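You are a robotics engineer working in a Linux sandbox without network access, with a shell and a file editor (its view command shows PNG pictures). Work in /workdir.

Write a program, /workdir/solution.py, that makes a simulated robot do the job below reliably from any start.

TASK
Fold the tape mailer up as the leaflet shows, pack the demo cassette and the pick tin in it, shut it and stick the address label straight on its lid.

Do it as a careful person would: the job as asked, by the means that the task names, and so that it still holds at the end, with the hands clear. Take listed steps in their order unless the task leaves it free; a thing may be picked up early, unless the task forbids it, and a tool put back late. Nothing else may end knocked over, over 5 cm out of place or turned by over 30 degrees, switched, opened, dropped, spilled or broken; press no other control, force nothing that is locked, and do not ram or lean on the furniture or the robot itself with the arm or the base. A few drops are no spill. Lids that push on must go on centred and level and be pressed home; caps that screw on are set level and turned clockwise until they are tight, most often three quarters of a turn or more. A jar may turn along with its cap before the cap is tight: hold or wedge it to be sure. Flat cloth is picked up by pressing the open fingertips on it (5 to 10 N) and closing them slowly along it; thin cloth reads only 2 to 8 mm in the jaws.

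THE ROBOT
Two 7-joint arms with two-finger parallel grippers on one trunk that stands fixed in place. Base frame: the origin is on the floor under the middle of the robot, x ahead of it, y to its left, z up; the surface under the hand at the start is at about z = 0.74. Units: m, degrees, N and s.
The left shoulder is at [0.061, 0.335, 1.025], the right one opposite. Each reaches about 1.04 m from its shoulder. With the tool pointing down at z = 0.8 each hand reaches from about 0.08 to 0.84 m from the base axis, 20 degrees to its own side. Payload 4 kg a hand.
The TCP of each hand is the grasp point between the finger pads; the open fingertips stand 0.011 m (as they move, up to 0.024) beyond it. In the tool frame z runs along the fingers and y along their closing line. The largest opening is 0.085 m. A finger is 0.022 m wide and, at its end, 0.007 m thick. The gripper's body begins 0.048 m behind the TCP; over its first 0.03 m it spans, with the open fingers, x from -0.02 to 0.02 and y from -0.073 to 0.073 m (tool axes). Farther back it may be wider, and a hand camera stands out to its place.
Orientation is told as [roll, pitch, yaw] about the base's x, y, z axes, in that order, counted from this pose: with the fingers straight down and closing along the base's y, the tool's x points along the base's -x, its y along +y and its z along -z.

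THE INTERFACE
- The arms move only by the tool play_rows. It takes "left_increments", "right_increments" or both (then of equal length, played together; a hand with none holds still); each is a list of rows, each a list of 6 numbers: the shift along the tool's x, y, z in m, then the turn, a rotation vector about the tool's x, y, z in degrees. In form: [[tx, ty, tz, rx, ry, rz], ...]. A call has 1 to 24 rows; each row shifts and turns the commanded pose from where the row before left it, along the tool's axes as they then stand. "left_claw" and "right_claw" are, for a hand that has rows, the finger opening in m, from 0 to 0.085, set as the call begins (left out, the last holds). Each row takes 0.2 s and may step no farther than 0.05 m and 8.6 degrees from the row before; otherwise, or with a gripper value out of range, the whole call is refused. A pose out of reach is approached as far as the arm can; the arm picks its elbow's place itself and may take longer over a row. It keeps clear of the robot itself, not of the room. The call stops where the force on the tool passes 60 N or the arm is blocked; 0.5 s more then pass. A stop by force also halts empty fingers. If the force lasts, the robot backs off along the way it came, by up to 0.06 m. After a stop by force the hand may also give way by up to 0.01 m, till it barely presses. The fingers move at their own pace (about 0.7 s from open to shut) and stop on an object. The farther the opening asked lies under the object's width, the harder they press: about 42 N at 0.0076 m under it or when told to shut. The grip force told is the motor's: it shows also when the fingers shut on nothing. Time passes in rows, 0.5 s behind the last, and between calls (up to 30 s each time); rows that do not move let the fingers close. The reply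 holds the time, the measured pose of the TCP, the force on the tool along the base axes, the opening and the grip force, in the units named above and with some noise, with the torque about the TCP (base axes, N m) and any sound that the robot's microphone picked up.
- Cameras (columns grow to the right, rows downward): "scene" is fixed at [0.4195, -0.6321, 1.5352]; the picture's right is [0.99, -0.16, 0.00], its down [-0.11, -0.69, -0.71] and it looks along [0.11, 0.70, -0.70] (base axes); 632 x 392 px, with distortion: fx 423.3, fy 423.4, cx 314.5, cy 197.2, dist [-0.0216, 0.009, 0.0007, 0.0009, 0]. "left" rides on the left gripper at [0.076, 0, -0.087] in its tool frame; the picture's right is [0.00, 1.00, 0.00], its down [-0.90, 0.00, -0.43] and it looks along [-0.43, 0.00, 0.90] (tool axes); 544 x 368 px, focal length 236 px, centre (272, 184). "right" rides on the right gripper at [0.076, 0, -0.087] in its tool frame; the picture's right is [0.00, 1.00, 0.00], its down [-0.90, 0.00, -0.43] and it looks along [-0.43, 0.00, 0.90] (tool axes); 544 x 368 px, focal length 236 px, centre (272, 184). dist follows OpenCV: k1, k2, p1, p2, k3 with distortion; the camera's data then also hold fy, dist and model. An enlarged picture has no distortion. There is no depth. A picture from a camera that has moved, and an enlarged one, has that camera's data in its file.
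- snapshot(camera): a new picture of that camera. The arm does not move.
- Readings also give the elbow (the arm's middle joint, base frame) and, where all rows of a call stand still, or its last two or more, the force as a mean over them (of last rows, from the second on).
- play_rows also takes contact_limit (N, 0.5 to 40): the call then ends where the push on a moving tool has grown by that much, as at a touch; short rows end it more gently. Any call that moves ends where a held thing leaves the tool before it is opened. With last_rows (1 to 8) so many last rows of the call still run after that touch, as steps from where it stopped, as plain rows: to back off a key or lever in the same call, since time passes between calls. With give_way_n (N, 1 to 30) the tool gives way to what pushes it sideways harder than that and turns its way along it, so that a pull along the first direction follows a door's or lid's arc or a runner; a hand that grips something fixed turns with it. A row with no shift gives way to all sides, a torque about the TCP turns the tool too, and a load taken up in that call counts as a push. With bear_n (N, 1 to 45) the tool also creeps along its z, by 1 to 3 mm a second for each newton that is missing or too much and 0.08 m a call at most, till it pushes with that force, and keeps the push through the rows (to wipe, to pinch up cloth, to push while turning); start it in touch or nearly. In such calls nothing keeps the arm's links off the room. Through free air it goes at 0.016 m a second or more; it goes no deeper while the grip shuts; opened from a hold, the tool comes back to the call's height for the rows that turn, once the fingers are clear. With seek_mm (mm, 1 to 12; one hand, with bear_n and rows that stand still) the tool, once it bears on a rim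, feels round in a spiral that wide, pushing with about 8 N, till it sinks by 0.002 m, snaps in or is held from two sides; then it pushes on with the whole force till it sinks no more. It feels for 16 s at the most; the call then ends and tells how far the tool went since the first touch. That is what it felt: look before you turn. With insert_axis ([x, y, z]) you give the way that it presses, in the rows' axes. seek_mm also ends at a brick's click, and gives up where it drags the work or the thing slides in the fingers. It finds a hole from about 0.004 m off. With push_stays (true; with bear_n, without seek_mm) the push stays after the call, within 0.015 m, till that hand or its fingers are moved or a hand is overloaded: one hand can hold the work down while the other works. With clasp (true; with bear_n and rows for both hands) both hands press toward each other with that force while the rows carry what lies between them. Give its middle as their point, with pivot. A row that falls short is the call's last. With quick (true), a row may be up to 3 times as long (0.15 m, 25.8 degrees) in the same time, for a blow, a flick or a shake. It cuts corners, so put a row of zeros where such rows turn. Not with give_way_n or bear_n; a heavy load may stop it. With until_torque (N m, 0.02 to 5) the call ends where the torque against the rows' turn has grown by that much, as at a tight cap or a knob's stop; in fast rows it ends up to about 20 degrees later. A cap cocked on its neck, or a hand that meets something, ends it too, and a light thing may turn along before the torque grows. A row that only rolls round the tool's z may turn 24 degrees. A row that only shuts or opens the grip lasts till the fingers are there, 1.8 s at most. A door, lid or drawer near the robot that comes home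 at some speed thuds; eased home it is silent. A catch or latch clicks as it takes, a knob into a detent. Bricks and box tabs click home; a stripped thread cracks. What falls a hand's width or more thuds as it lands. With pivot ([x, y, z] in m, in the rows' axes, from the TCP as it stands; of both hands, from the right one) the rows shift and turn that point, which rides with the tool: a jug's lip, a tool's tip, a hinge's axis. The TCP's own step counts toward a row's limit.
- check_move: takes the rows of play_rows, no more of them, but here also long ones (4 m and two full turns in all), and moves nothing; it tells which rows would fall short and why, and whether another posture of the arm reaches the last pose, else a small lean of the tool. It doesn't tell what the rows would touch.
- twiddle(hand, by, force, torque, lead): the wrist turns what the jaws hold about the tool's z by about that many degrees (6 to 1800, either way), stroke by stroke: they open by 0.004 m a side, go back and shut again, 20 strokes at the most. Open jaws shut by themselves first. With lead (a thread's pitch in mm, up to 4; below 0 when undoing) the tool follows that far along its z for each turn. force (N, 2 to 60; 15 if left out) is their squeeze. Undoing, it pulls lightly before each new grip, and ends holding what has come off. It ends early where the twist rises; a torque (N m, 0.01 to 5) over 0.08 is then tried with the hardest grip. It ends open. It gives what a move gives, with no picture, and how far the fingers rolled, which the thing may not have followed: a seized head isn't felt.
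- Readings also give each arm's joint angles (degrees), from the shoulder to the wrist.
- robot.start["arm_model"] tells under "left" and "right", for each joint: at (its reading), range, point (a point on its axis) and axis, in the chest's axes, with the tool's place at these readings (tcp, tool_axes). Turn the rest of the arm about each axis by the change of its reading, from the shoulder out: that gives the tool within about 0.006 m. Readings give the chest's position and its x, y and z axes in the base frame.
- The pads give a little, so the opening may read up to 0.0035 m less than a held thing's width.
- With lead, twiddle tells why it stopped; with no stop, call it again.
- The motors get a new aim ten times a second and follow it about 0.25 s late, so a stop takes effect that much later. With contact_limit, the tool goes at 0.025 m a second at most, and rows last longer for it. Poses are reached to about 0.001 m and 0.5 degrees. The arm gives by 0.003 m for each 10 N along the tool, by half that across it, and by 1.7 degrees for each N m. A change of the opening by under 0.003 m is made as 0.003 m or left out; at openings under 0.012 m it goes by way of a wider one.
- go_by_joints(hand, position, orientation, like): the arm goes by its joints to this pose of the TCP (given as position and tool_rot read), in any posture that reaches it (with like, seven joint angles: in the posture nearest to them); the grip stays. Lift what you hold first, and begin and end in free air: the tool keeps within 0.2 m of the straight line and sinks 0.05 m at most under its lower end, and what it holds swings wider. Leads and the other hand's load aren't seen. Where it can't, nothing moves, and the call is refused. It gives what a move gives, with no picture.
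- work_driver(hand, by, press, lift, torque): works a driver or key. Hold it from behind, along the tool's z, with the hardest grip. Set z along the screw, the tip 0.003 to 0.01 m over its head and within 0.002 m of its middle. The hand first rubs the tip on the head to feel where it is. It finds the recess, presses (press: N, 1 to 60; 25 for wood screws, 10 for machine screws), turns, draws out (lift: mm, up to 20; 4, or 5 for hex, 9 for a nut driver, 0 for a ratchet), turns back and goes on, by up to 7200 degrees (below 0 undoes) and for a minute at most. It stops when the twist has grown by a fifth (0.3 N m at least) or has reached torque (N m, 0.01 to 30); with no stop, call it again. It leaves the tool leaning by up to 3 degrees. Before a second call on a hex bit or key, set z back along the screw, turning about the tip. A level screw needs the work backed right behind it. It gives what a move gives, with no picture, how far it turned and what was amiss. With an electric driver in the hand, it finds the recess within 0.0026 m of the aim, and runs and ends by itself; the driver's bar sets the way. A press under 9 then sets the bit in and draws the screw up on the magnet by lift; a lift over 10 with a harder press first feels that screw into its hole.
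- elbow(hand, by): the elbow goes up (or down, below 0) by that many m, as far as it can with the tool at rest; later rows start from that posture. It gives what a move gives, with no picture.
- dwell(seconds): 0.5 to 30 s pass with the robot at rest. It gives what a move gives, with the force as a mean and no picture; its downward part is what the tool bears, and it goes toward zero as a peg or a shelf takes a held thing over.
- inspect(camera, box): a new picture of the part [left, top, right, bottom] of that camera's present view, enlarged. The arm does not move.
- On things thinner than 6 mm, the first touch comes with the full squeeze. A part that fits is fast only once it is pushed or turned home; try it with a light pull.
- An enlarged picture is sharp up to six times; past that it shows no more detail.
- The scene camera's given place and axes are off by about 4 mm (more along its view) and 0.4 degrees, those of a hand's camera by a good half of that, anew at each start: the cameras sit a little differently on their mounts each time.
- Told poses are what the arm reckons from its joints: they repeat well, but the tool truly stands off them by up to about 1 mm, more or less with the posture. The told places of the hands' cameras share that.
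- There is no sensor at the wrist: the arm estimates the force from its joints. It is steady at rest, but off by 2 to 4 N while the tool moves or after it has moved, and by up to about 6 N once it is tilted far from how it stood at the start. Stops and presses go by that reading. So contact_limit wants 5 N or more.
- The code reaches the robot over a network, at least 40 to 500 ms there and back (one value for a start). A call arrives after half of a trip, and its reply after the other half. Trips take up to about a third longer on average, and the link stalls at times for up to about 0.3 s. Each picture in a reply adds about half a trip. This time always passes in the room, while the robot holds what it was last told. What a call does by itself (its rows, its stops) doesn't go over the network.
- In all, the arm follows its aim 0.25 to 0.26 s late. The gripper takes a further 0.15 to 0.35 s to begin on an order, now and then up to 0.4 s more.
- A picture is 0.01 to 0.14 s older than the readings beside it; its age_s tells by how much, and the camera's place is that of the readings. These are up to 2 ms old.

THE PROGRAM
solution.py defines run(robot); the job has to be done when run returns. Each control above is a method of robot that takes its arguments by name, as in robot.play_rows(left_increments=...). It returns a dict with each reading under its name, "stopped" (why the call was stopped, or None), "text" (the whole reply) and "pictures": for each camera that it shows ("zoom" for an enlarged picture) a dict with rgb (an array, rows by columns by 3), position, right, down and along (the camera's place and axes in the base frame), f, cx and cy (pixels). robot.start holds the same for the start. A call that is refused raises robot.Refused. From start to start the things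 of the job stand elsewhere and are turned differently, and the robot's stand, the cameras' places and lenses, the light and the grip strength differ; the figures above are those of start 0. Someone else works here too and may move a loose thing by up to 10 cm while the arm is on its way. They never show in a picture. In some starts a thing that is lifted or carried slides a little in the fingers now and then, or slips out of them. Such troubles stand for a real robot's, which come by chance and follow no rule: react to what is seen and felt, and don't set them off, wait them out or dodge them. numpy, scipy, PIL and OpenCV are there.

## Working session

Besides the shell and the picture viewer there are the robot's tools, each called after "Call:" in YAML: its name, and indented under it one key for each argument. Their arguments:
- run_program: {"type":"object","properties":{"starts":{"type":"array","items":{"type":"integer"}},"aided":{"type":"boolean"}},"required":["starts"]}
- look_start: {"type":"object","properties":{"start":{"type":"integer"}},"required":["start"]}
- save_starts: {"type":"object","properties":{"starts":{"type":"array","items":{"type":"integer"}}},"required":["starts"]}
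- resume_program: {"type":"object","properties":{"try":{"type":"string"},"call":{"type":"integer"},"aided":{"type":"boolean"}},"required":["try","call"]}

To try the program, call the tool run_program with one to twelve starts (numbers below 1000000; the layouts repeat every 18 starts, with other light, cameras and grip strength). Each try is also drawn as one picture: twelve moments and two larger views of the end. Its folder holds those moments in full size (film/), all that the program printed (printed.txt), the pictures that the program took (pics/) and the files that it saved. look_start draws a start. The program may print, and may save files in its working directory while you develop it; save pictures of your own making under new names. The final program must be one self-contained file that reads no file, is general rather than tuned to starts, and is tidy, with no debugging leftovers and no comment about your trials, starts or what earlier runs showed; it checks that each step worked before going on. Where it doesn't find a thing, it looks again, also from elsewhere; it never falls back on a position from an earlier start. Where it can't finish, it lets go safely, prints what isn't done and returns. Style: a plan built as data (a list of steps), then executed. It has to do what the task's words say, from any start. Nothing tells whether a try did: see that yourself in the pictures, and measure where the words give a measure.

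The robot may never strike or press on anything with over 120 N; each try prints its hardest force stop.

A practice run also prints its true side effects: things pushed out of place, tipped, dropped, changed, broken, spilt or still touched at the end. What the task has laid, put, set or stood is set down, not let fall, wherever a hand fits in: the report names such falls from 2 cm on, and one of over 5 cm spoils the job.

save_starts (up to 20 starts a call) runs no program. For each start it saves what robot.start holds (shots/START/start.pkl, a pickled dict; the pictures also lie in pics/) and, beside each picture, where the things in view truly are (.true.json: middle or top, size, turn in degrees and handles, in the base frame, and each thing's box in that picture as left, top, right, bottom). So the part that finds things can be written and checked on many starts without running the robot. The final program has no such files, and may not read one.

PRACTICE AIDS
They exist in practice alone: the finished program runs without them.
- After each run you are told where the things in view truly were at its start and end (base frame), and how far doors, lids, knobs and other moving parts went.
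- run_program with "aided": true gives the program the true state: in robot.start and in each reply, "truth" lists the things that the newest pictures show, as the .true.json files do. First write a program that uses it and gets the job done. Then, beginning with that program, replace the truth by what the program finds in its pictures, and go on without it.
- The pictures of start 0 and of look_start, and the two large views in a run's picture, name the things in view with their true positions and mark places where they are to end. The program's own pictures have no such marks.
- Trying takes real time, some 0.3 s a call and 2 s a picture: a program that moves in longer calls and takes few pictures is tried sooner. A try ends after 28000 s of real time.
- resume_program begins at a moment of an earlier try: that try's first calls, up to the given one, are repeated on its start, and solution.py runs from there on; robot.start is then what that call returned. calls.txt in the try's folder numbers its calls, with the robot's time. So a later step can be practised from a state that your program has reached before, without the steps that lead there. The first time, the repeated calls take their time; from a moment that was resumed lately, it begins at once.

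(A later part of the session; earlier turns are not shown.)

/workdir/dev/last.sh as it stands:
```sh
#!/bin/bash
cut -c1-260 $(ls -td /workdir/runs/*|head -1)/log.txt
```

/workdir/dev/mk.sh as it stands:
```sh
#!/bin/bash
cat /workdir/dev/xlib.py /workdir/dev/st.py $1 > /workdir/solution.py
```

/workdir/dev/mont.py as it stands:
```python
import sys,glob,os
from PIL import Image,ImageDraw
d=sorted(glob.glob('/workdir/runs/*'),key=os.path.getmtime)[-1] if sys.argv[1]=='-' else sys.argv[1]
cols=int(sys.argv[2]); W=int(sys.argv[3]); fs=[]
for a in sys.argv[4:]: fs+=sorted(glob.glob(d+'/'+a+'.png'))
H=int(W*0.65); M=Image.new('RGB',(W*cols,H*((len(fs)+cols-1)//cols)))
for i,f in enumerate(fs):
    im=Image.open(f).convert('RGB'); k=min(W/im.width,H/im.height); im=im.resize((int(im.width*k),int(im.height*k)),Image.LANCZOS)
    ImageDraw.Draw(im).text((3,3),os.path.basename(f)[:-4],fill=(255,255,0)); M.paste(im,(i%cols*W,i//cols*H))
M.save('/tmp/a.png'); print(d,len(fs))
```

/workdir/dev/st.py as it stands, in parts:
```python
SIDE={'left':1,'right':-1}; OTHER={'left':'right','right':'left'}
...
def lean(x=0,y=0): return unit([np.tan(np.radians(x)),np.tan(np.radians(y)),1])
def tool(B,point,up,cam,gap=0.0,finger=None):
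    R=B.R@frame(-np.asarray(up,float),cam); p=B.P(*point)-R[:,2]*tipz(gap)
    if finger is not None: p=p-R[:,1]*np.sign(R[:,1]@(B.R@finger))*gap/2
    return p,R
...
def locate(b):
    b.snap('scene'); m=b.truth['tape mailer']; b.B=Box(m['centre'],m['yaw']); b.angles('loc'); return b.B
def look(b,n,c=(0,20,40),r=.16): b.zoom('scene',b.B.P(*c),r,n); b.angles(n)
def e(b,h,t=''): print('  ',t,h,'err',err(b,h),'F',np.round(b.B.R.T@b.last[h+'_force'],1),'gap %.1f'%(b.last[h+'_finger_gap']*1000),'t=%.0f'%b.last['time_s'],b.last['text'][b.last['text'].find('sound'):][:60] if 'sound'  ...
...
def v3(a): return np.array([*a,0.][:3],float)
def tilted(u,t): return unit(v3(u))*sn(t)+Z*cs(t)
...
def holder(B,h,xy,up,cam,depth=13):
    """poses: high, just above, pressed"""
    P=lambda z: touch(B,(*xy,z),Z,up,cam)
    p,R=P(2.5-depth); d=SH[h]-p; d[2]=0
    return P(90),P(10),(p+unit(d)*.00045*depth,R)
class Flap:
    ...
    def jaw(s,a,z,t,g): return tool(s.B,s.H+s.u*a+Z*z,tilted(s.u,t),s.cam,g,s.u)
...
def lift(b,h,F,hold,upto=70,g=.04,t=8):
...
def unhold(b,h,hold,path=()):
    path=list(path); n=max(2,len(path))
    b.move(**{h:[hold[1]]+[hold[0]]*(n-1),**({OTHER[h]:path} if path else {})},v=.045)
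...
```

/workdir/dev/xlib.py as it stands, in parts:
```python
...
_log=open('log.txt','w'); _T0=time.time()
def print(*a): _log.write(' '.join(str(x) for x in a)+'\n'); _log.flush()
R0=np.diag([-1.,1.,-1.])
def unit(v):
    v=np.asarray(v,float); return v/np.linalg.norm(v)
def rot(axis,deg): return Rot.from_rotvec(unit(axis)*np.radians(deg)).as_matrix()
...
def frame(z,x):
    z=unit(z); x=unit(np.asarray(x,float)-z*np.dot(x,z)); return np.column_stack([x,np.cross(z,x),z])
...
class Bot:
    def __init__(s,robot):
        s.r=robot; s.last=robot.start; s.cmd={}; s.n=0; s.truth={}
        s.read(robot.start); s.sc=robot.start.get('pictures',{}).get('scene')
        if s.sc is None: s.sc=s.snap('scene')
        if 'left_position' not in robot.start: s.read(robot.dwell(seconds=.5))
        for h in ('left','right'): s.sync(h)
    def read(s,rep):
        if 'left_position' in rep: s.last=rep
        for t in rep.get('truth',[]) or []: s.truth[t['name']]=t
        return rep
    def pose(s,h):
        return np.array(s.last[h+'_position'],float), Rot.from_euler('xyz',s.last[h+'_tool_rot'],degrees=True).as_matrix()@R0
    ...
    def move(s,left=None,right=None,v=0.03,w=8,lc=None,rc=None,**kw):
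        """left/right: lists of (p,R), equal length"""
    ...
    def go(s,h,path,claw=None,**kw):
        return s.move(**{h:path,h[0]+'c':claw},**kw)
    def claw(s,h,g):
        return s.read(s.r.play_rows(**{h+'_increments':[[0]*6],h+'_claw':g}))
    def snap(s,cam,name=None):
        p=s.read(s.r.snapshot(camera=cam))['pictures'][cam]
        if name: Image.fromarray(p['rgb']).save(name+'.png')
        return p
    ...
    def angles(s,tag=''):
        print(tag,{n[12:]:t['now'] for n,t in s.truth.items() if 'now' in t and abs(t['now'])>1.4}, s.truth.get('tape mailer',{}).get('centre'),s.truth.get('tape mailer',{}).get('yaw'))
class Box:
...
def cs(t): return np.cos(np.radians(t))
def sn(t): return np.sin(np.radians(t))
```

View /tmp/a.png

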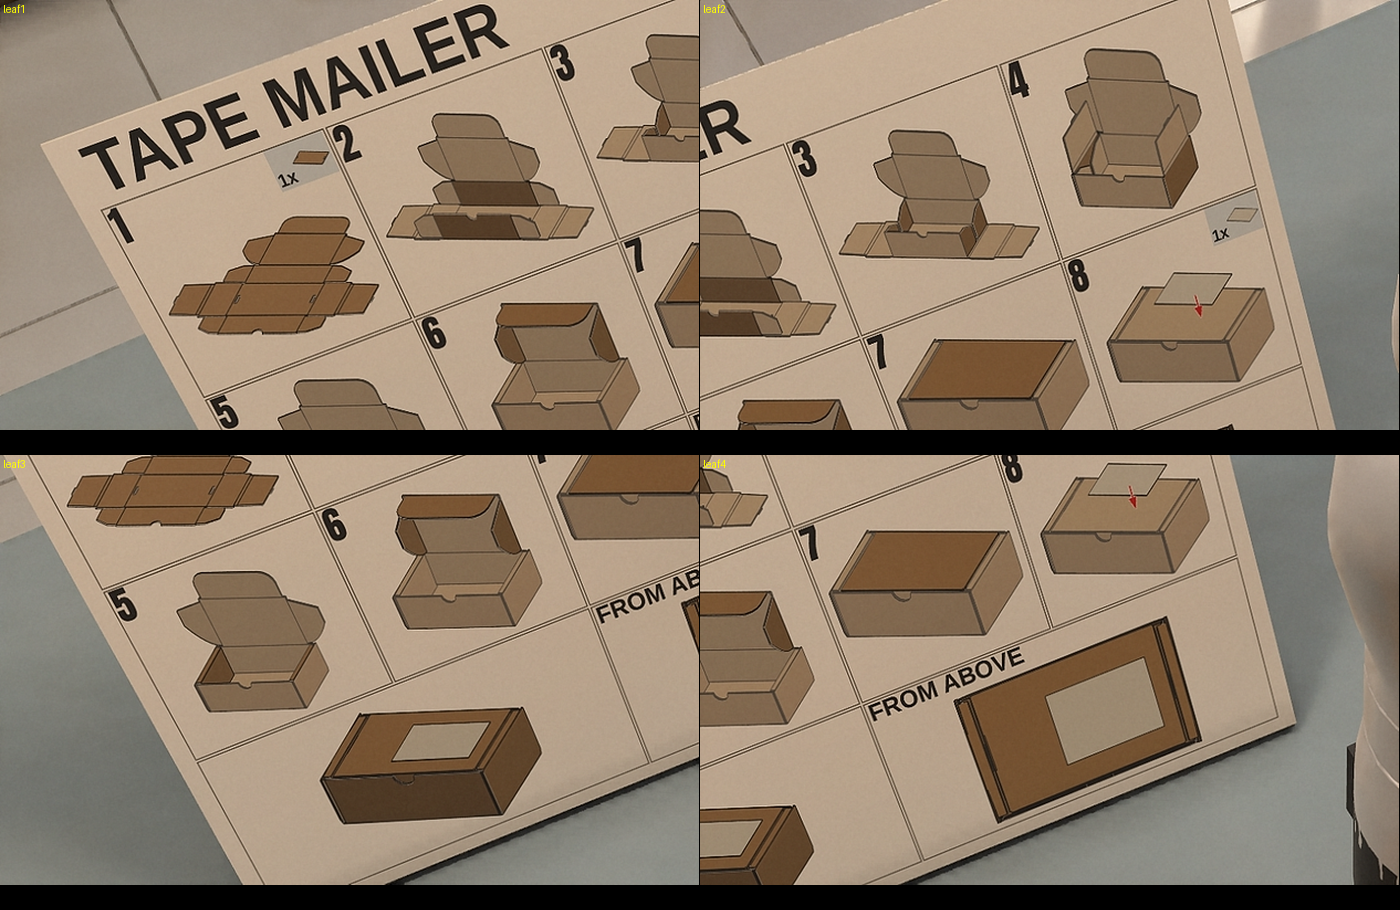

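```bash
cd /workdir/dev
cat > col.py <<'E'
import numpy as np
from scipy.spatial import cKDTree
from scipy.spatial.transform import Rotation as Rot
import cv2
def _tipz(g): return float(np.interp(g,[0,20,40,60,75,85],[24,23.5,21.8,18.5,14.5,11]))
def _box(x0,x1,y0,y1,z0,z1,s=4):
    ax=[np.linspace(a,b,max(2,int(abs(b-a)/s)+2)) for a,b in((x0,x1),(y0,y1),(z0,z1))]
    G=np.stack(np.meshgrid(*ax,indexing='ij'),-1); m=np.ones(G.shape[:3],bool); m[1:-1,1:-1,1:-1]=0
    return G[m]
_c={}
def hand(g):
    g=round(g)
    if g in _c: return _c[g]
    t=_tipz(g); F=[];P=[]
    for s in(1,-1):
        F+=[_box(-11,11,s*g/2,s*(g/2+6.5),t-37.5,t,2.5),_box(-11,11,s*g/2,s*(g/2+13),t-40,t-6.5,2.5)]
        yo=61+12*g/85; zo=-64+10*g/85
        for k in np.linspace(0,1,14):
            y=(g/2+13)*(1-k)+yo*k; z=(t-40)*(1-k)+zo*k; w=14 if z>-35 else 19.5
            P.append(_box(-w,w,s*(y-22),s*y,z-2,z+1))
        P.append(_box(-19.5,19.5,0,s*yo,zo-8,zo))
    P+=[_box(-19.5,19.5,-41,41,-103,-48),_box(62,97,-21,21,-116,-84),_box(30,62,-15,15,-121,-105),_box(-52,-30,-20,20,-121,-84),_box(30,77,-46,46,-166,-140)]
    a=np.linspace(0,6.283,50)
    P+=[np.c_[r*np.cos(a),r*np.sin(a),np.full(50,z)] for z in np.arange(-95,-350,-6) for r in[37.5 if z>-130 else 46]]
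    _c[g]=(np.vstack(F),np.vstack(P)); return _c[g]
def _poly(v,s=2.5):
    v=np.array(v,float); lo,hi=v.min(0),v.max(0)
    G=np.stack(np.meshgrid(np.arange(lo[0],hi[0]+.1,s),np.arange(lo[1],hi[1]+.1,s)),-1).reshape(-1,2)
    G=G[[cv2.pointPolygonTest(v.astype('f4'),tuple(map(float,p)),False)>=0 for p in G]]
    E=np.vstack([np.linspace(a,b,int(np.linalg.norm(b-a)/s)+2) for a,b in zip(v,np.roll(v,-1,0))])
    G=np.vstack([G,E]); return np.c_[G,np.full(len(G),1.2)]
def _sym(h): return h+[(-x,y) for x,y in h[::-1]]
PAN={'base':(None,None,None,_poly(_sym([(83.5,-49),(83.5,49)]))),
 'front':('base',(0,-49),(0,-1),_poly(_sym([(80.5,-104.5),(80.5,-49)]))),
 'back':('base',(0,49),(0,1),_poly(_sym([(80.5,49),(80.5,104)]))),
 'lid':('back',(0,104),(0,1),_poly(_sym([(72.5,104),(72.5,199)]))),
 'tuck':('lid',(0,199),(0,1),_poly(_sym([(67.5,199),(67.5,228),(66,236),(62,242),(56,246),(48,247.6)])))}
for s,n in((1,'+'),(-1,'-')):
    m=lambda v,q=1:_poly([(s*x,q*y) for x,y in v])
    ear=[(80,52),(121,52),(125,56.5),(125,86),(100,101),(80,102)]
    PAN['fear'+n]=('front',(s*80,0),(s,0),m(ear,-1)); PAN['bear'+n]=('back',(s*80,0),(s,0),m(ear))
    PAN['out'+n]=('base',(s*83.5,0),(s,0),m([(83.5,49),(139,50.5),(139,-50.5),(83.5,-49)]))
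    PAN['top'+n]=('out'+n,(s*139,0),(s,0),m([(139,46.5),(145.2,46.5),(145.2,-46.5),(139,-46.5)]))
    PAN['in'+n]=('top'+n,(s*145.2,0),(s,0),m([(145.2,46.5),(198,43.5),(198,10),(201,8),(201,-8),(198,-10),(198,-43.5),(145.2,-46.5)]))
    PAN['wing'+n]=('lid',(s*72.5,0),(s,0),m([(72.5,106.5),(80,108),(86,111),(92,115),(100,123),(109,134),(118,147),(118,176),(72.5,192)]))
def place(n,P,A):
    while PAN[n][0]:
        par,h,u,_=PAN[n]; h=np.array([*h,1.2]); ax=np.cross([*u,0],[0,0,1])
        P=Rot.from_rotvec(ax*np.radians(A.get(n,0))).apply(P-h)+h; n=par
    return P
def cloud(A): return {n:place(n,PAN[n][3],A) for n in PAN}
def hpts(B,pose,g):
    p,R=pose; R=B.R.T@R; p=B.R.T@(p-B.o)*1000
    return [q@R.T+p for q in hand(g*1000)]
def clear(B,pose,g,A,lim=12):
    F,P=hpts(B,pose,g); out={}
    tf,tp=cKDTree(F),cKDTree(P)
    for n,c in cloud(A).items():
        a,b=tf.query(c)[0].min()-1.2,tp.query(c)[0].min()-1.2
        if a<lim: out['f:'+n]=int(round(a))
        if b<lim: out['H:'+n]=int(round(b))
    if P[:,2].min()<lim: out['H:table']=int(P[:,2].min())
    if F[:,2].min()<lim: out['f:table']=int(F[:,2].min())
    return out
def hh(B,p1,g1,p2,g2): return int(cKDTree(np.vstack(hpts(B,p1,g1))).query(np.vstack(hpts(B,p2,g2))[::2])[0].min())
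def reach(h,pose): return round(float(np.linalg.norm(pose[0]-pose[1][:,2]*.309-np.array([.061,.335*(1 if h=='left' else -1),1.025]))),3)
def draw(B,items,fn='/tmp/a.png',views=((0,2),(1,2),(0,1)),k=1.0):
    rows=[]
    for hands,A in items:
        row=[]
        for i,j in views:
            im=np.full((300,460,3),255,'u1'); c=np.vstack(list(cloud(A).values()))
            for P,col in [(np.vstack(hpts(B,p,g)),[(200,80,0),(0,150,0)][q]) for q,(p,g) in enumerate(hands)]+[(c,(0,90,200))]:
                u=(230+k*P[:,i]).astype(int); v=((280 if j==2 else 170)-k*P[:,j]).astype(int); m=(u>=0)&(u<460)&(v>=0)&(v<300); im[v[m],u[m]]=col
            row.append(im)
        rows.append(np.hstack(row))
    cv2.imwrite(fn,np.vstack(rows))
E
cat > st2.py <<'E'
TIP=np.array([(x,y,z) for x,y,z in[(8,6.5,0),(11,6.5,-4),(11,13,-6.5)]])
def contact(B,point,n,up,cam,gap=0.0,finger=None):
    """fingertip (closed pair, or the one on the 'finger' side) touching the plane through point with normal n"""
    R=frame(-np.asarray(up,float),cam); n=unit(n); m=-n@R
    if finger is None: off=max(TIP@[abs(m[0]),abs(m[1]),m[2]])
    else:
        out=np.sign(R[:,1]@finger)*m[1]
        off=max(TIP@[abs(m[0]),max(out,0),m[2]])
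    return tool(B,v3(point)+n*(off+1.25),up,cam,gap,None if finger is None else np.asarray(finger,float))
def on(hinge,u,r,a):
    """point and outer normal of a flap lifted by a"""
    u=v3(u); return v3(hinge)+u*r*cs(a)+Z*r*sn(a),u*sn(a)-Z*cs(a)
FRONT=[0,-1,0]
def back_path(B,h):
    s=SIDE[h]; u=np.array([0,1.,0]); cam=[s,0,0]; g=.04
    return [contact(B,*on((0,49,1.2),u,r,a),tilted(u,t),cam,g,u) for r,a,t in[(190,100,8),(175,110,10),(150,120,14),(120,130,16),(100,138,16),(100,144,16)]]
def ear_pose(B,s,q,a,wall,r=31,z=24,tilt=42,fw=0):
    """q=-1 front ear, +1 back ear"""
    up_w=np.array([0,q*cs(wall),sn(wall)]); inn=np.array([0,-q*sn(wall),cs(wall)]); x=np.array([s,0,0.])
    p=np.array([s*80,q*49,1.2])+up_w*z+(x*cs(a)+inn*sn(a))*r
    return contact(B,p,x*sn(a)-inn*cs(a),lean(s*tilt,fw),FRONT)
def roll_paths(B,s,g=.045):
    u=np.array([s,0,0.]); f=-u
    C=lambda H,r,a,t:contact(B,*on((s*H[0],0,H[1]),u,r,a),tilted(u,t),FRONT,g,f)
    P=[C((83.5,1.2),103,a,45) for a in(30,45,60,75,90)]+[C((82,56.7),r,a,45) for r,a in[(44,110),(40,130),(36,150),(32,170)]]
    O=lambda z,t,g:tool(B,(s*85,0,z),tilted(u,t),FRONT,g,u)
    return P,[O(25,45,g),O(19,35,g),O(14,22,g)],O(13,10,.026),O(13,0,.009)
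E
cat > c1.py <<'E'
import os; os.chdir('/tmp')
exec(open('/workdir/dev/xlib.py').read().replace('def print','def _p')); exec(open('/workdir/dev/st.py').read()); exec(open('/workdir/dev/st2.py').read()); exec(open('/workdir/dev/col.py').read())
B=Box((.53,.04),90)
hold=holder(B,'left',(165,0),lean(35,0),FRONT)
print('back')
for p,a in zip(back_path(B,'right'),(100,110,120,130,138,144)):
    A=dict(front=74,back=a); print(a,clear(B,p,.04,A),clear(B,hold[1],0,A),hh(B,p,.04,hold[2],0),reach('right',p))
hold=holder(B,'right',(-52,-8),lean(-35,-5),FRONT); print(clear(B,hold[1],0,dict(front=74,back=77)),reach('right',hold[1]))
for q,n in((-1,'fear+'),(1,'bear+')):
  for a,w in zip((-15,0,30,60,90,120,150),(76,80,90,86,78,72,68)):
    A={'front':74,'back':77,'fear+':81,n:max(a,0),'front' if q<0 else 'back':w}
    p=ear_pose(B,1,q,a,w,fw=-10 if q>0 else 0); print(n,a,clear(B,p,0,A),hh(B,p,0,hold[2],0),reach('left',p))
P,Q,c,d=roll_paths(B,1)
st=[(30,0,0),(45,0,0),(60,0,0),(75,0,0),(90,0,0),(92,18,0),(92,38,0),(92,58,0),(92,78,0),(90,90,5),(90,90,20),(90,90,40),(90,90,66),(90,90,90)]
it=[]
for p,g,(a,b,c_) in zip(P+Q+[c,d],[.045]*12+[.026,.009],st):
    A={'front':80,'back':80,'fear+':85,'bear+':85,'out+':a,'top+':b,'in+':c_}; print((a,b,c_),clear(B,p,g,A,8),hh(B,p,g,hold[2],0)); it.append(([(p,g),(hold[1],0)],A))
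draw(B,[it[4],it[8],it[11]])
E
python3 c1.py
```

```text
back
100 {'f:tuck': 0} {'f:in+': 8, 'f:table': 10} 178 0.614
110 {'f:tuck': 0} {'f:in+': 8, 'f:table': 10} 169 0.616
120 {'f:lid': 0, 'f:tuck': 0, 'H:tuck': 4} {'f:in+': 8, 'f:table': 10} 159 0.598
130 {'f:lid': 0, 'f:tuck': 0, 'H:tuck': 3} {'f:in+': 8, 'f:table': 10} 148 0.581
138 {'f:lid': 0, 'f:tuck': 0, 'H:tuck': 12} {'f:in+': 8, 'f:table': 10} 134 0.574
144 {'f:lid': 0, 'f:tuck': 0} {'f:in+': 8, 'f:table': 10} 130 0.578
{'f:base': 8, 'f:table': 9} 0.518
fear+ -15 {'f:fear+': 4} 159 0.546
fear+ 0 {'f:fear+': -1} 161 0.538
fear+ 30 {'f:fear+': 0} 159 0.516
fear+ 60 {'f:fear+': 1} 150 0.5
fear+ 90 {'f:fear+': 0} 132 0.493
fear+ 120 {'f:fear+': 0} 119 0.496
fear+ 150 {'f:front': 10, 'f:fear+': -1} 105 0.506
bear+ -15 {'f:bear+': 1, 'H:bear+': 10, 'H:wing+': 1} 160 0.438
bear+ 0 {'f:bear+': -1, 'H:wing+': 6} 162 0.446
bear+ 30 {'f:bear+': 1, 'H:wing+': 9} 160 0.468
bear+ 60 {'f:bear+': 1} 151 0.483
bear+ 90 {'f:bear+': 0} 133 0.489
bear+ 120 {'f:bear+': -1} 118 0.485
bear+ 150 {'f:back': 10, 'f:bear+': -1} 105 0.475
(30, 0, 0) {'f:in+': 0, 'f:table': 2} 226
(45, 0, 0) {'f:in+': 0} 218
(60, 0, 0) {'f:in+': 0} 197
(75, 0, 0) {'f:in+': 0} 170
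(90, 0, 0) {'f:in+': 0} 141
(92, 18, 0) {'f:in+': 1} 122
(92, 38, 0) {'f:out+': 7, 'f:top+': 7, 'f:in+': 0} 109
(92, 58, 0) {'f:fear+': -1, 'f:bear+': -1, 'f:out+': 0, 'f:in+': 0} 104
(92, 78, 0) {'f:fear+': -1, 'f:bear+': -1, 'f:out+': 0, 'f:in+': 0} 105
(90, 90, 5) {'f:fear+': 0, 'f:bear+': 0, 'f:out+': 1, 'f:in+': 1} 108
(90, 90, 20) {'f:fear+': 0, 'f:bear+': 0, 'f:out+': 0, 'f:in+': -1} 100
(90, 90, 40) {'f:fear+': 0, 'f:bear+': 0, 'f:out+': 0, 'H:out+': 7, 'H:top+': 7, 'f:in+': 1} 88
(90, 90, 66) {'f:fear+': 0, 'H:fear+': 5, 'f:bear+': 0, 'H:bear+': 5, 'f:out+': 1, 'H:out+': -1, 'H:top+': 0, 'f:in+': 0, 'H:in+': 0} 79
(90, 90, 90) {'f:fear+': 0, 'H:fear+': 4, 'f:bear+': 0, 'H:bear+': 4, 'f:out+': 0, 'H:out+': 0, 'f:top+': 3, 'H:top+': 0, 'f:in+': 0, 'H:in+': -1} 74
```

View /tmp/a.png

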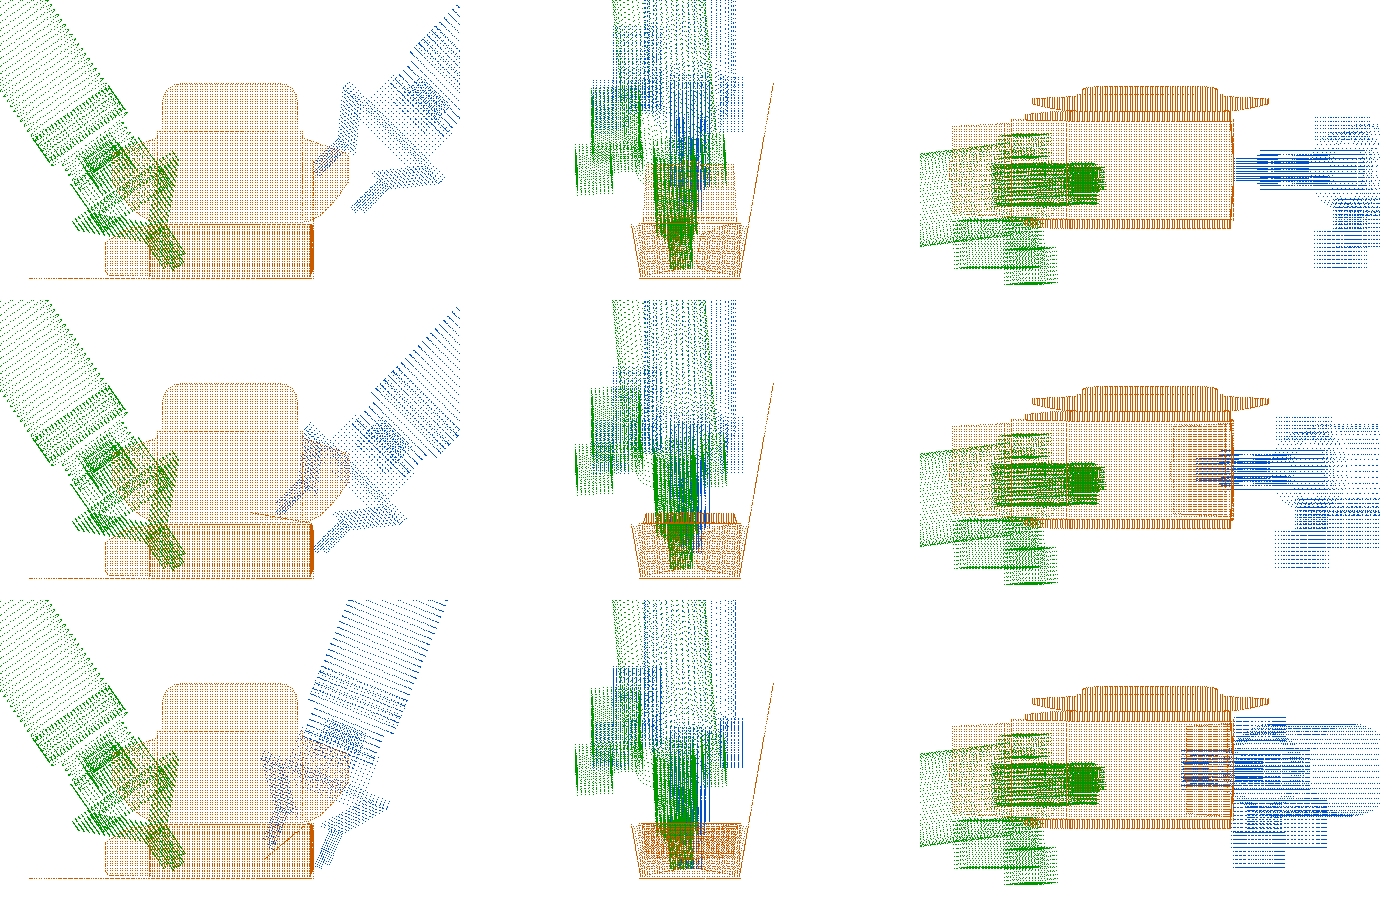

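```bash
cd /workdir/dev; cat > mk.sh <<'E'
#!/bin/bash
cat /workdir/dev/xlib.py /workdir/dev/st.py /workdir/dev/st2.py $1 > /workdir/solution.py
E
sed -i 's/O(25,45,g),O(19,35,g),O(14,22,g)\],O(13,10,.026),O(13,0,.009)/O(25,45,g),O(21,35,g),O(19,24,g)],O(21,10,.026),O(22,0,.009)/' st2.py
cat >> st2.py <<'E'
def ang(b,t=''): b.snap('left'); b.snap('right'); b.angles(t)
def back_wall(b):
    h,o='right','left'; B=b.B
    F=Flap(B,(0,49),(0,1),198.6,[-1,0,0]); hold=holder(B,o,(168,0),lean(35,0),FRONT)
    b.move(left=tool(B,(168,0,150),lean(35,0),FRONT),right=F.jaw(205,120,8,.04),v=.045,lc=0,rc=.04)
    B=locate(b); F=Flap(B,(0,49),(0,1),198.6,[-1,0,0]); hold=holder(B,o,(168,0),lean(35,0),FRONT)
    lift(b,h,F,hold,upto=90); look(b,'a',(0,50,60),.2)
    P=back_path(B,h); b.go(h,P); e(b,h,'back'); look(b,'b',(0,0,60),.2)
    u=np.array([0,1.,0])
    b.go(h,[P[3],P[2],P[1],P[0],F.jaw(20,188,8,.04),F.jaw(75,175,8,.04),F.jaw(85,230,8,.04)]); unhold(b,o,hold); look(b,'c',(0,0,60),.2)
def ears(b,h):
    s=SIDE[h]; B=b.B
    for q in(-1,1):
        fw=-10 if q>0 else 0
        E=lambda a,w,**k:ear_pose(B,s,q,a,w,fw=fw,**k)
        a0=E(-25,74,r=38); up=lambda P,d,dz=0:(P[0]-P[1][:,2]*d+Z*dz,P[1])
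        b.go(h,[up(a0,.09,.02),up(a0,.05),a0],claw=0,v=.04)
        P=[E(a,w) for a,w in zip((0,20,40,60,80,100,120,135,150),(82,88,90,88,82,77,73,70,68))]
        b.go(h,P); e(b,h,'ear'); look(b,'e%d%d'%(s,q),(s*70,0,30),.1)
        b.go(h,[P[6],P[4],E(60,76),up(E(60,76),.06),up(E(60,76),.09,.02)]); look(b,'f%d%d'%(s,q),(s*70,0,30),.1)
E
cat > e16.py <<'E'
def run(robot):
    b=Bot(robot); B=locate(b)
    back_wall(b); B=locate(b)
    hold=holder(B,'right',(-52,-8),lean(-35,-5),FRONT)
    b.go('right',[tool(B,(-170,130,230),lean(-20,0),[-1,-1,0]),tool(B,(-140,-8,150),lean(-35,-5),FRONT),hold[0],hold[1]],claw=0,v=.045); b.go('right',hold[2],v=.006); e(b,'right','hold')
    ears(b,'left')
E
./mk.sh e16.py
```

```text
(no output)
```

Call:
resume_program:
  try: "019_start9"
  call: 22
  aided: true

```text
start 9: the program crashed; ended at 48 s after 5 calls; force stops 0; side effects: post box front is still touched; picture: runs/021_start9/film.png
truly, at the start (base frame, m): tape mailer middle [0.494, 0.085, 0.741], turned 153.0 degrees; demo cassette middle [0.575, 0.369, 0.786], turned 9.0 degrees; tape mailer inside top [0.492, 0.082, 0.743], turned 153.0 degrees; pick tin middle [0.587, 0.3, 0.76], turned 9.0 degrees; address label middle [0.46, -0.27, 0.816], turned -75.0 degrees; order board middle [0.58, 0.339, 0.751], turned 9.0 degrees; tape mailer right front ear middle [0.438, 0.198, 0.741], turned to -0.0 degrees (shut 90.0, open 0.0); tape mailer front wall middle [0.529, 0.153, 0.741], turned to 0.0 degrees (shut 90.0, open 0.0); tape mailer lid middle [0.426, -0.05, 0.741], turned to -0.0 degrees (shut 90.0, open 0.0); tape mailer left lid wing middle [0.507, -0.091, 0.741], turned to 0.0 degrees (shut 90.0, open 0.0); tape mailer tuck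 flap middle [0.393, -0.113, 0.741], turned to -0.0 degrees (shut 90.0, open 0.0); tape mailer left front ear middle [0.618, 0.107, 0.741], turned to -0.0 degrees (shut 90.0, open 0.0); label feeder middle [0.513, -0.256, 0.777], turned -75.0 degrees; tape mailer back wall middle [0.46, 0.017, 0.741], turned to -0.0 degrees (shut 90.0, open 0.0); tape mailer right outer wall middle [0.395, 0.136, 0.741], turned to -0.0 degrees (shut 90.0, open 0.0); tape mailer left back ear middle [0.55, -0.027, 0.741], turned to 0.0 degrees (shut 90.0, open 0.0)
truly, at the end (base frame, m): tape mailer middle [0.501, 0.144, 0.804], turned -119.0 degrees; demo cassette middle [0.575, 0.369, 0.786], turned 9.0 degrees; tape mailer inside top [0.505, 0.142, 0.804], turned -119.0 degrees; address label middle [0.46, -0.27, 0.816], turned -75.0 degrees; tape mailer front wall middle [0.446, 0.176, 0.836], turned to 43.9 degrees (shut 90.0, open 0.0); tape mailer right front ear middle [0.398, 0.087, 0.841], turned to -0.6 degrees (shut 90.0, open 0.0); tape mailer right inner wall middle [0.419, -0.006, 0.813], turned to 0.0 degrees (shut 90.0, open 0.0); tape mailer right back ear middle [0.516, 0.02, 0.795], turned to 0.1 degrees (shut 90.0, open 0.0); tape mailer right wall top middle [0.433, 0.02, 0.812], turned to 0.0 degrees (shut 90.0, open 0.0); tape mailer right outer wall middle [0.448, 0.047, 0.81], turned to -0.1 degrees (shut 90.0, open 0.0); tape mailer left front ear middle [0.495, 0.264, 0.829], turned to -0.6 degrees (shut 90.0, open 0.0); tape mailer right lid wing middle [0.587, -0.009, 0.779], turned to 0.3 degrees (shut 90.0, open 0.0); tape mailer left outer wall middle [0.554, 0.241, 0.797], turned to -0.0 degrees (shut 90.0, open 0.0); tape mailer back wall middle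 [0.566, 0.107, 0.788], turned to 0.2 degrees (shut 90.0, open 0.0); label feeder middle [0.513, -0.256, 0.777], turned -75.0 degrees; tape mailer left wall top middle [0.569, 0.268, 0.796], turned to -0.0 degrees (shut 90.0, open 0.0)
truly, parts that move: tape mailer right front ear turns from 90 (shut) to 0 (open) degrees: -0 at the start, -0.6 to -0 on the way, -0.6 at the end; tape mailer front wall turns from 90 (shut) to 0 (open) degrees: 0 at the start, 0 to 73.8 on the way, 43.9 at the end; tape mailer lid turns from 90 (shut) to 0 (open) degrees: -0 at the start, -0 to -0 on the way, -0 at the end; tape mailer left lid wing turns from 90 (shut) to 0 (open) degrees: 0 at the start, 0 to 0 on the way, 0 at the end; tape mailer tuck flap turns from 90 (shut) to 0 (open) degrees: -0 at the start, -0 to -0 on the way, -0 at the end; tape mailer left front ear turns from 90 (shut) to 0 (open) degrees: -0 at the start, -0.6 to -0 on the way, -0.6 at the end; tape mailer back wall turns from 90 (shut) to 0 (open) degrees: -0 at the start, -0 to 0.3 on the way, 0.2 at the end; tape mailer right outer wall turns from 90 (shut) to 0 (open) degrees: -0 at the start, -0.1 to 0.2 on the way, -0.1 at the end
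Traceback (most recent call last):
  File "solution.py", line 238, in run
    back_wall(b); B=locate(b)
    ~~~~~~~~~^^^
  File "solution.py", line 222, in back_wall
    lift(b,h,F,hold,upto=90); look(b,'a',(0,50,60),.2)
    ~~~~^^^^^^^^^^^^^^^^^^^^
  File "solution.py", line 168, in lift
    b.move(**{h:[F.jaw(L+7,90,t,g),F.jaw(L+7,9,t,g)],o:list(hold[:2]),h[0]+'c':g,o[0]+'c':0},v=.045);
    ~~~~~~^^^^^^^^^^^^^^^^^^^^^^^^^^^^^^^^^^^^^^^^^^^^^^^^^^^^^^^^^^^^^^^^^^^^^^^^^^^^^^^^^^^^^^^^^^
  File "solution.py", line 58, in move
    if 'out of reach' in rep['text']: s.st('SHORT',q=1); raise Exception('short')
                                                         ^^^^^^^^^^^^^^^^^^^^^^^^
Exception: short
```

```bash
cd /workdir/dev; ./last.sh; python3 mont.py - 4 400 a b c 'e1*' 'f1*'
```

```text
loc {'front wall': 73.8} [0.529, 0.039, 0.742] 90.0
loc {'front wall': 46.1} [0.551, 0.135, 0.847] 178.0
TEXT left hand out of reach, approached as far as the arm can: row 9 (row 9: joint 4 at its end (1 is at the shoulder); short by 0.018 m and 8.0 degrees)
SHORT t=48/26 | l [125.8 -16.9 108.8] F[-1.5, -1.0, -1.1] g2.8 q[-28, 53, -85, 145, -69, -60, -15] | r [ 44.9 210.4  97.7] F[1.1, 0.5, -1.3] g40.0 q[34, 35, 11, 97, -17, 45, -31]Traceback (most recent call last):
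    fh = fp.fileno()
         ^^^^^^^^^
AttributeError: '_idat' object has no attribute 'fileno'

During handling of the above exception, another exception occurred:

Traceback (most recent call last):
  File "/workdir/dev/mont.py", line 10, in <module>
    M.save('/tmp/a.png'); print(d,len(fs))
    ~~~~~~^^^^^^^^^^^^^^
ValueError: cannot write empty image
```

View /tmp/a.png

```bash
cd /workdir; tail -8 runs/019_start9/calls.txt; cd dev; sed -i "s/^    b=Bot(robot); B=locate(b)$/    b=Bot(robot); B=locate(b); b.st('start'); p,R=b.cmd['left']; b.go('left',(np.array([p[0],p[1],.87]),R))/" e16.py; ./mk.sh e16.py
```

```text
18 29.8 s play_rows
19 31.6 s play_rows
20 34.8 s play_rows
21 37.9 s play_rows
22 40.6 s play_rows
23 41.9 s play_rows
24 42.2 s snapshot
25 42.5 s inspect
```

Call:
resume_program:
  try: "019_start9"
  call: 22
  aided: true

```text
start 9: the program ran to its end; ended at 86 s after 28 calls; force stops 0; side effects: post box is still touched; picture: runs/022_start9/film.png
truly, at the start (base frame, m): tape mailer middle [0.494, 0.085, 0.741], turned 153.0 degrees; demo cassette middle [0.575, 0.369, 0.786], turned 9.0 degrees; tape mailer inside top [0.492, 0.082, 0.743], turned 153.0 degrees; pick tin middle [0.587, 0.3, 0.76], turned 9.0 degrees; address label middle [0.46, -0.27, 0.816], turned -75.0 degrees; order board middle [0.58, 0.339, 0.751], turned 9.0 degrees; tape mailer right front ear middle [0.438, 0.198, 0.741], turned to -0.0 degrees (shut 90.0, open 0.0); tape mailer front wall middle [0.529, 0.153, 0.741], turned to 0.0 degrees (shut 90.0, open 0.0); tape mailer lid middle [0.426, -0.05, 0.741], turned to -0.0 degrees (shut 90.0, open 0.0); tape mailer left lid wing middle [0.507, -0.091, 0.741], turned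 to 0.0 degrees (shut 90.0, open 0.0); tape mailer tuck flap middle [0.393, -0.113, 0.741], turned to -0.0 degrees (shut 90.0, open 0.0); tape mailer left front ear middle [0.618, 0.107, 0.741], turned to -0.0 degrees (shut 90.0, open 0.0); label feeder middle [0.513, -0.256, 0.777], turned -75.0 degrees; tape mailer back wall middle [0.46, 0.017, 0.741], turned to -0.0 degrees (shut 90.0, open 0.0); tape mailer right outer wall middle [0.395, 0.136, 0.741], turned to -0.0 degrees (shut 90.0, open 0.0); tape mailer left back ear middle [0.55, -0.027, 0.741], turned to 0.0 degrees (shut 90.0, open 0.0)
truly, at the end (base frame, m): tape mailer middle [0.531, 0.039, 0.741], turned 91.0 degrees; demo cassette middle [0.575, 0.369, 0.786], turned 9.0 degrees; tape mailer inside top [0.527, 0.039, 0.743], turned 91.0 degrees; pick tin middle [0.587, 0.3, 0.76], turned 9.0 degrees; address label middle [0.46, -0.27, 0.816], turned -75.0 degrees; tape mailer left outer wall middle [0.534, -0.072, 0.742], turned to 0.2 degrees (shut 90.0, open 0.0); tape mailer left front ear middle [0.594, -0.061, 0.765], turned to -0.5 degrees (shut 90.0, open 0.0); tape mailer left wall top middle [0.534, -0.103, 0.742], turned to -0.0 degrees (shut 90.0, open 0.0); tape mailer front wall middle [0.592, 0.04, 0.766], turned to 64.8 degrees (shut 90.0, open 0.0); tape mailer left back ear middle [0.462, -0.064, 0.756], turned to 0.2 degrees (shut 90.0, open 0.0); tape mailer back wall middle [0.459, 0.037, 0.756], turned to 32.5 degrees (shut 90.0, open 0.0); tape mailer left inner wall middle [0.535, -0.133, 0.742], turned to -0.0 degrees (shut 90.0, open 0.0); tape mailer left lid wing middle [0.43, -0.056, 0.818], turned to 0.2 degrees (shut 90.0, open 0.0); tape mailer right inner wall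 middle [0.527, 0.21, 0.742], turned to 0.4 degrees (shut 90.0, open 0.0); tape mailer right lid wing middle [0.426, 0.128, 0.818], turned to 0.1 degrees (shut 90.0, open 0.0); tape mailer right wall top middle [0.528, 0.18, 0.742], turned to -0.4 degrees (shut 90.0, open 0.0)
truly, parts that move: tape mailer right front ear turns from 90 (shut) to 0 (open) degrees: -0 at the start, -0.6 to 150.4 on the way, 78.2 at the end; tape mailer front wall turns from 90 (shut) to 0 (open) degrees: 0 at the start, 0 to 73.8 on the way, 64.8 at the end; tape mailer lid turns from 90 (shut) to 0 (open) degrees: -0 at the start, -0 to 102.4 on the way, 48.5 at the end; tape mailer left lid wing turns from 90 (shut) to 0 (open) degrees: 0 at the start, 0 to 0.2 on the way, 0.2 at the end; tape mailer tuck flap turns from 90 (shut) to 0 (open) degrees: -0 at the start, -50.8 to 5.1 on the way, -21.1 at the end; tape mailer left front ear turns from 90 (shut) to 0 (open) degrees: -0 at the start, -0.6 to -0 on the way, -0.5 at the end; tape mailer back wall turns from 90 (shut) to 0 (open) degrees: -0 at the start, -0 to 75.4 on the way, 32.5 at the end; tape mailer right outer wall turns from 90 (shut) to 0 (open) degrees: -0 at the start, -0.3 to 0.2 on the way, 0.1 at the end
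```

```bash
cd /workdir/dev; ./last.sh; python3 mont.py - 4 400 a b c 'e1*' 'f1*' 2>&1 | tail -1
```

```text
loc {'front wall': 73.8} [0.529, 0.039, 0.742] 90.0
start t=41/7 | l [ 24.2 -48.8  26.5] F[-0.5, -0.2, -0.1] g40.0 | r [-338.    78.6  186.1] F[0.5, -0.6, 0.1] g0.0
loc {'front wall': 73.8} [0.529, 0.039, 0.742] 90.0
   hold left err [-0.8 -3.9 10.5] F [ 1.  -0.6 21.7] gap 0.0 t=49 
   down right err [ 0.3 -1.5 -0.1] F [-1.  -0.4 -0.4] gap 40.0 t=49 
   in right err [-1.2  2.  -0.5] F [-3.7  5.8  1. ] gap 41.2 t=51 
   lifted right err [-0.7 -1.3 -0.1] F [-0.8  0.6  0.8] gap 40.0 t=56 
a {'front wall': 73.8, 'back wall': 74.8, 'tuck flap': 5.1, 'lid': 20.4} [0.532, 0.039, 0.742] 91.0
   back right err [-0.8 -1.8  0.3] F [-1.2 -0.7  2.6] gap 40.7 t=58 
b {'front wall': 73.7, 'back wall': 75.4, 'tuck flap': -50.8, 'lid': 102.4} [0.532, 0.039, 0.741] 91.0
c {'front wall': 73.7, 'back wall': 75.4, 'tuck flap': -21.1, 'lid': 51.1} [0.531, 0.039, 0.742] 91.0
loc {'front wall': 73.7, 'back wall': 75.4, 'tuck flap': -21.1, 'lid': 51.1} [0.531, 0.039, 0.742] 91.0
   hold right err [ 0.8 -5.  10.4] F [-1.6 -0.9 16.2] gap 0.0 t=71 
   ear left err [-0.7  1.1  0.3] F [1.5 1.2 0.3] gap 0.0 t=75 
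e1-1 {'front wall': 65.5, 'right front ear': 150.0, 'back wall': 47.2, 'tuck flap': -21.1, 'lid': 51.1} [0.531, 0.039, 0.741] 91.0
f1-1 {'front wall': 64.8, 'right front ear': 78.2, 'back wall': 47.2, 'tuck flap': -21.1, 'lid': 51.1} [0.531, 0.039, 0.741] 91.0
   ear left err [-0.5  1.  -0.2] F [ 1.   1.2 -1.4] gap 0.0 t=83 
e11 {'front wall': 64.8, 'right front ear': 78.2, 'back wall': 32.5, 'right back ear': -1.5, 'tuck flap': -21.1, 'lid': 48.5} [0.531, 0.039, 0.741] 91.0
f11 {'front wall': 64.8, 'right front ear': 78.2, 'back wall': 32.5, 'right back ear': -1.5, 'tuck flap': -21.1, 'lid': 48.5} [0.531, 0.039, 0.741] 91.0
/workdir/runs/022_start9 7
```

View /tmp/a.png

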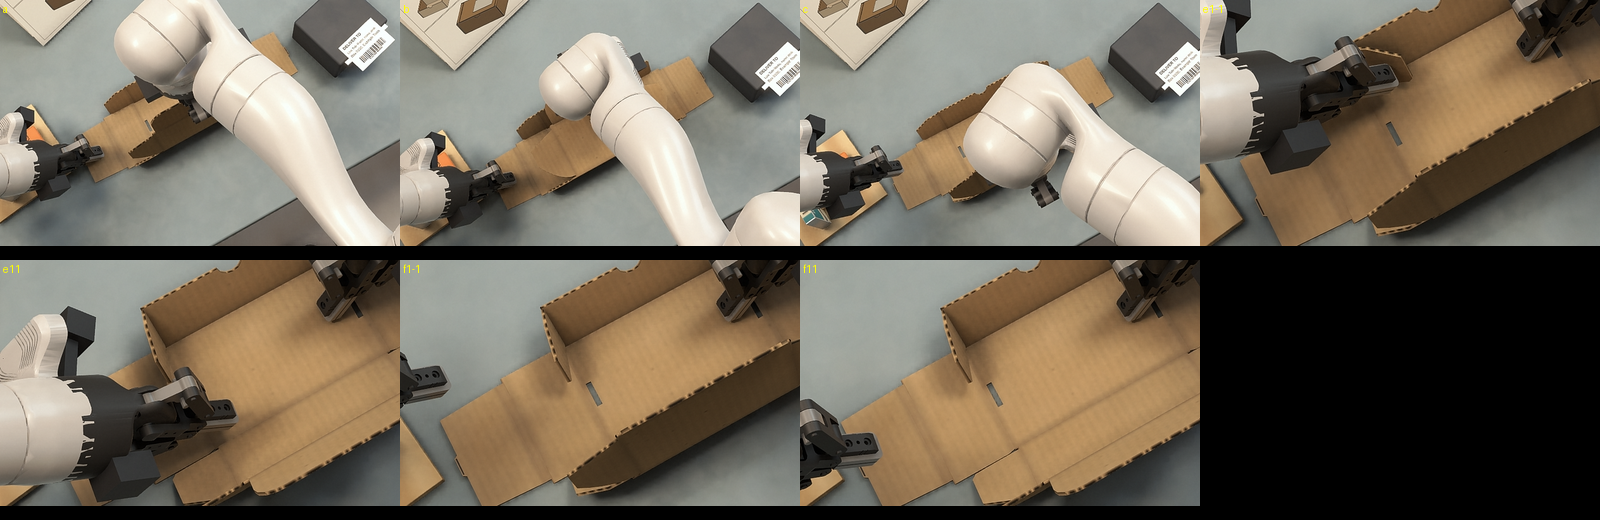

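```bash
cd /workdir/dev
python3 - <<'E'
import re
s=open('xlib.py').read()
s=s.replace("for t in rep.get('truth',[]) or []: s.truth[t['name']]=t","for t in rep.get('truth',[]) or []:\n            s.truth[t['name']]=t\n            if rep.get('pictures'): s.fresh[t['name']]=t")
s=s.replace("s.truth={}\n","s.truth={}; s.fresh={}\n",1)
s=s.replace("print(tag,{n[12:]:t['now'] for n,t in s.truth.items() if 'now' in t and abs(t['now'])>1.4}, s.truth.get('tape mailer',{}).get('centre'),s.truth.get('tape mailer',{}).get('yaw'))",
"print(tag,' '.join('%s=%.0f'%(n[12:].replace('right ','+').replace('left ','-').replace(' wall','').replace(' ',''),t['now']) for n,t in sorted(s.fresh.items()) if 'now' in t and abs(t['now'])>1.4), s.fresh.get('tape mailer',{}).get('centre'),s.fresh.get('tape mailer',{}).get('yaw')); s.fresh={}")
s=s.replace("    def claw(s,h,g):","""    def check(s,h,path,tag=''):
        p0,Ra=s.cmd[h]; rows=[]
        for p,R in path: rows.append([*map(float,Ra.T@(p-p0)),*map(float,np.degrees(Rot.from_matrix(Ra.T@R).as_rotvec()))]); p0,Ra=p,R
        t=s.r.check_move(**{h+'_increments':rows})['text']; print('CHECK',tag,t[:250].replace('\\n',' | '))
    def claw(s,h,g):""")
open('xlib.py','w').write(s)
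s=open('st2.py').read()
a=s.index('def back_wall'); z=s.index('def ears')
s=s[:a]+'''def back_wall(b):
    h,o='right','left'; B=b.B; u=np.array([0,1.,0]); cam=[-1,0,0]
    F=Flap(B,(0,49),(0,1),198.6,cam); hold=holder(B,o,(168,0),lean(35,0),FRONT)
    b.move(left=tool(B,(168,0,150),lean(35,0),FRONT),right=F.jaw(205,120,8,.04),v=.045,lc=0,rc=.04)
    lift(b,h,F,hold,upto=90)
    L=lambda r,a,t=8:contact(B,*on((0,63,54),u,r,a),tilted(u,t),cam,.04,u)
    P=[L(138,110),L(135,125),L(132,140),L(130,152),L(130,162)]
    b.go(h,P); look(b,'a',(0,0,60),.2)
    b.go(h,[P[3],P[2],P[1],F.jaw(-20,200,8,.04),F.jaw(20,225,8,.04)]); look(b,'b',(0,30,60),.2)
    back_push(b,hold)
def back_push(b,hold):
    h,o='right','left'; B=b.B; u=np.array([0,1.,0])
    d=rot(Z,25)@u; up=tilted(d,48); cam=np.cross(Z,d)
    W=lambda a,r=43:contact(B,*on((-10,49,1.2),u,r,a),up,cam)
    T=lambda x,y,z,t:tool(B,(x,y,z),tilted(d,t),cam)
    h2=holder(B,o,(12,-27),lean(33,-3),FRONT)
    pre=[T(-40,150,215,10),T(-40,170,100,20),T(-25,135,35,42),T(-10,100,22,48)]
    b.check(h,pre+[W(50),W(100),W(146)])
    b.move(left=[hold[1],tool(B,(168,-15,100),lean(35,0),FRONT),h2[0],h2[1]],right=pre,rc=0,v=.04); b.go(o,h2[2],v=.006); look(b,'c',(0,30,60),.2); b.st(q=1)
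    P=[W(a) for a in (50,62,75,88,100,112,124,135,146)]
    b.go(h,P); e(b,h,'back'); look(b,'d',(0,0,60),.2)
    b.go(h,W(158)); e(b,h,'back+'); look(b,'d2',(0,0,60),.2)
    b.go(h,[P[7],P[5],P[3],T(-20,85,35,48),T(-110,125,40,48),T(-190,150,70,35),T(-200,120,160,20)]); unhold(b,o,h2); look(b,'e',(0,0,60),.2)
'''+s[z:]
open('st2.py','w').write(s)
E
cat > e17.py <<'E'
def run(robot):
    b=Bot(robot); B=locate(b)
    back_wall(b); B=locate(b)
E
./mk.sh e17.py
```

```text
(no output)
```

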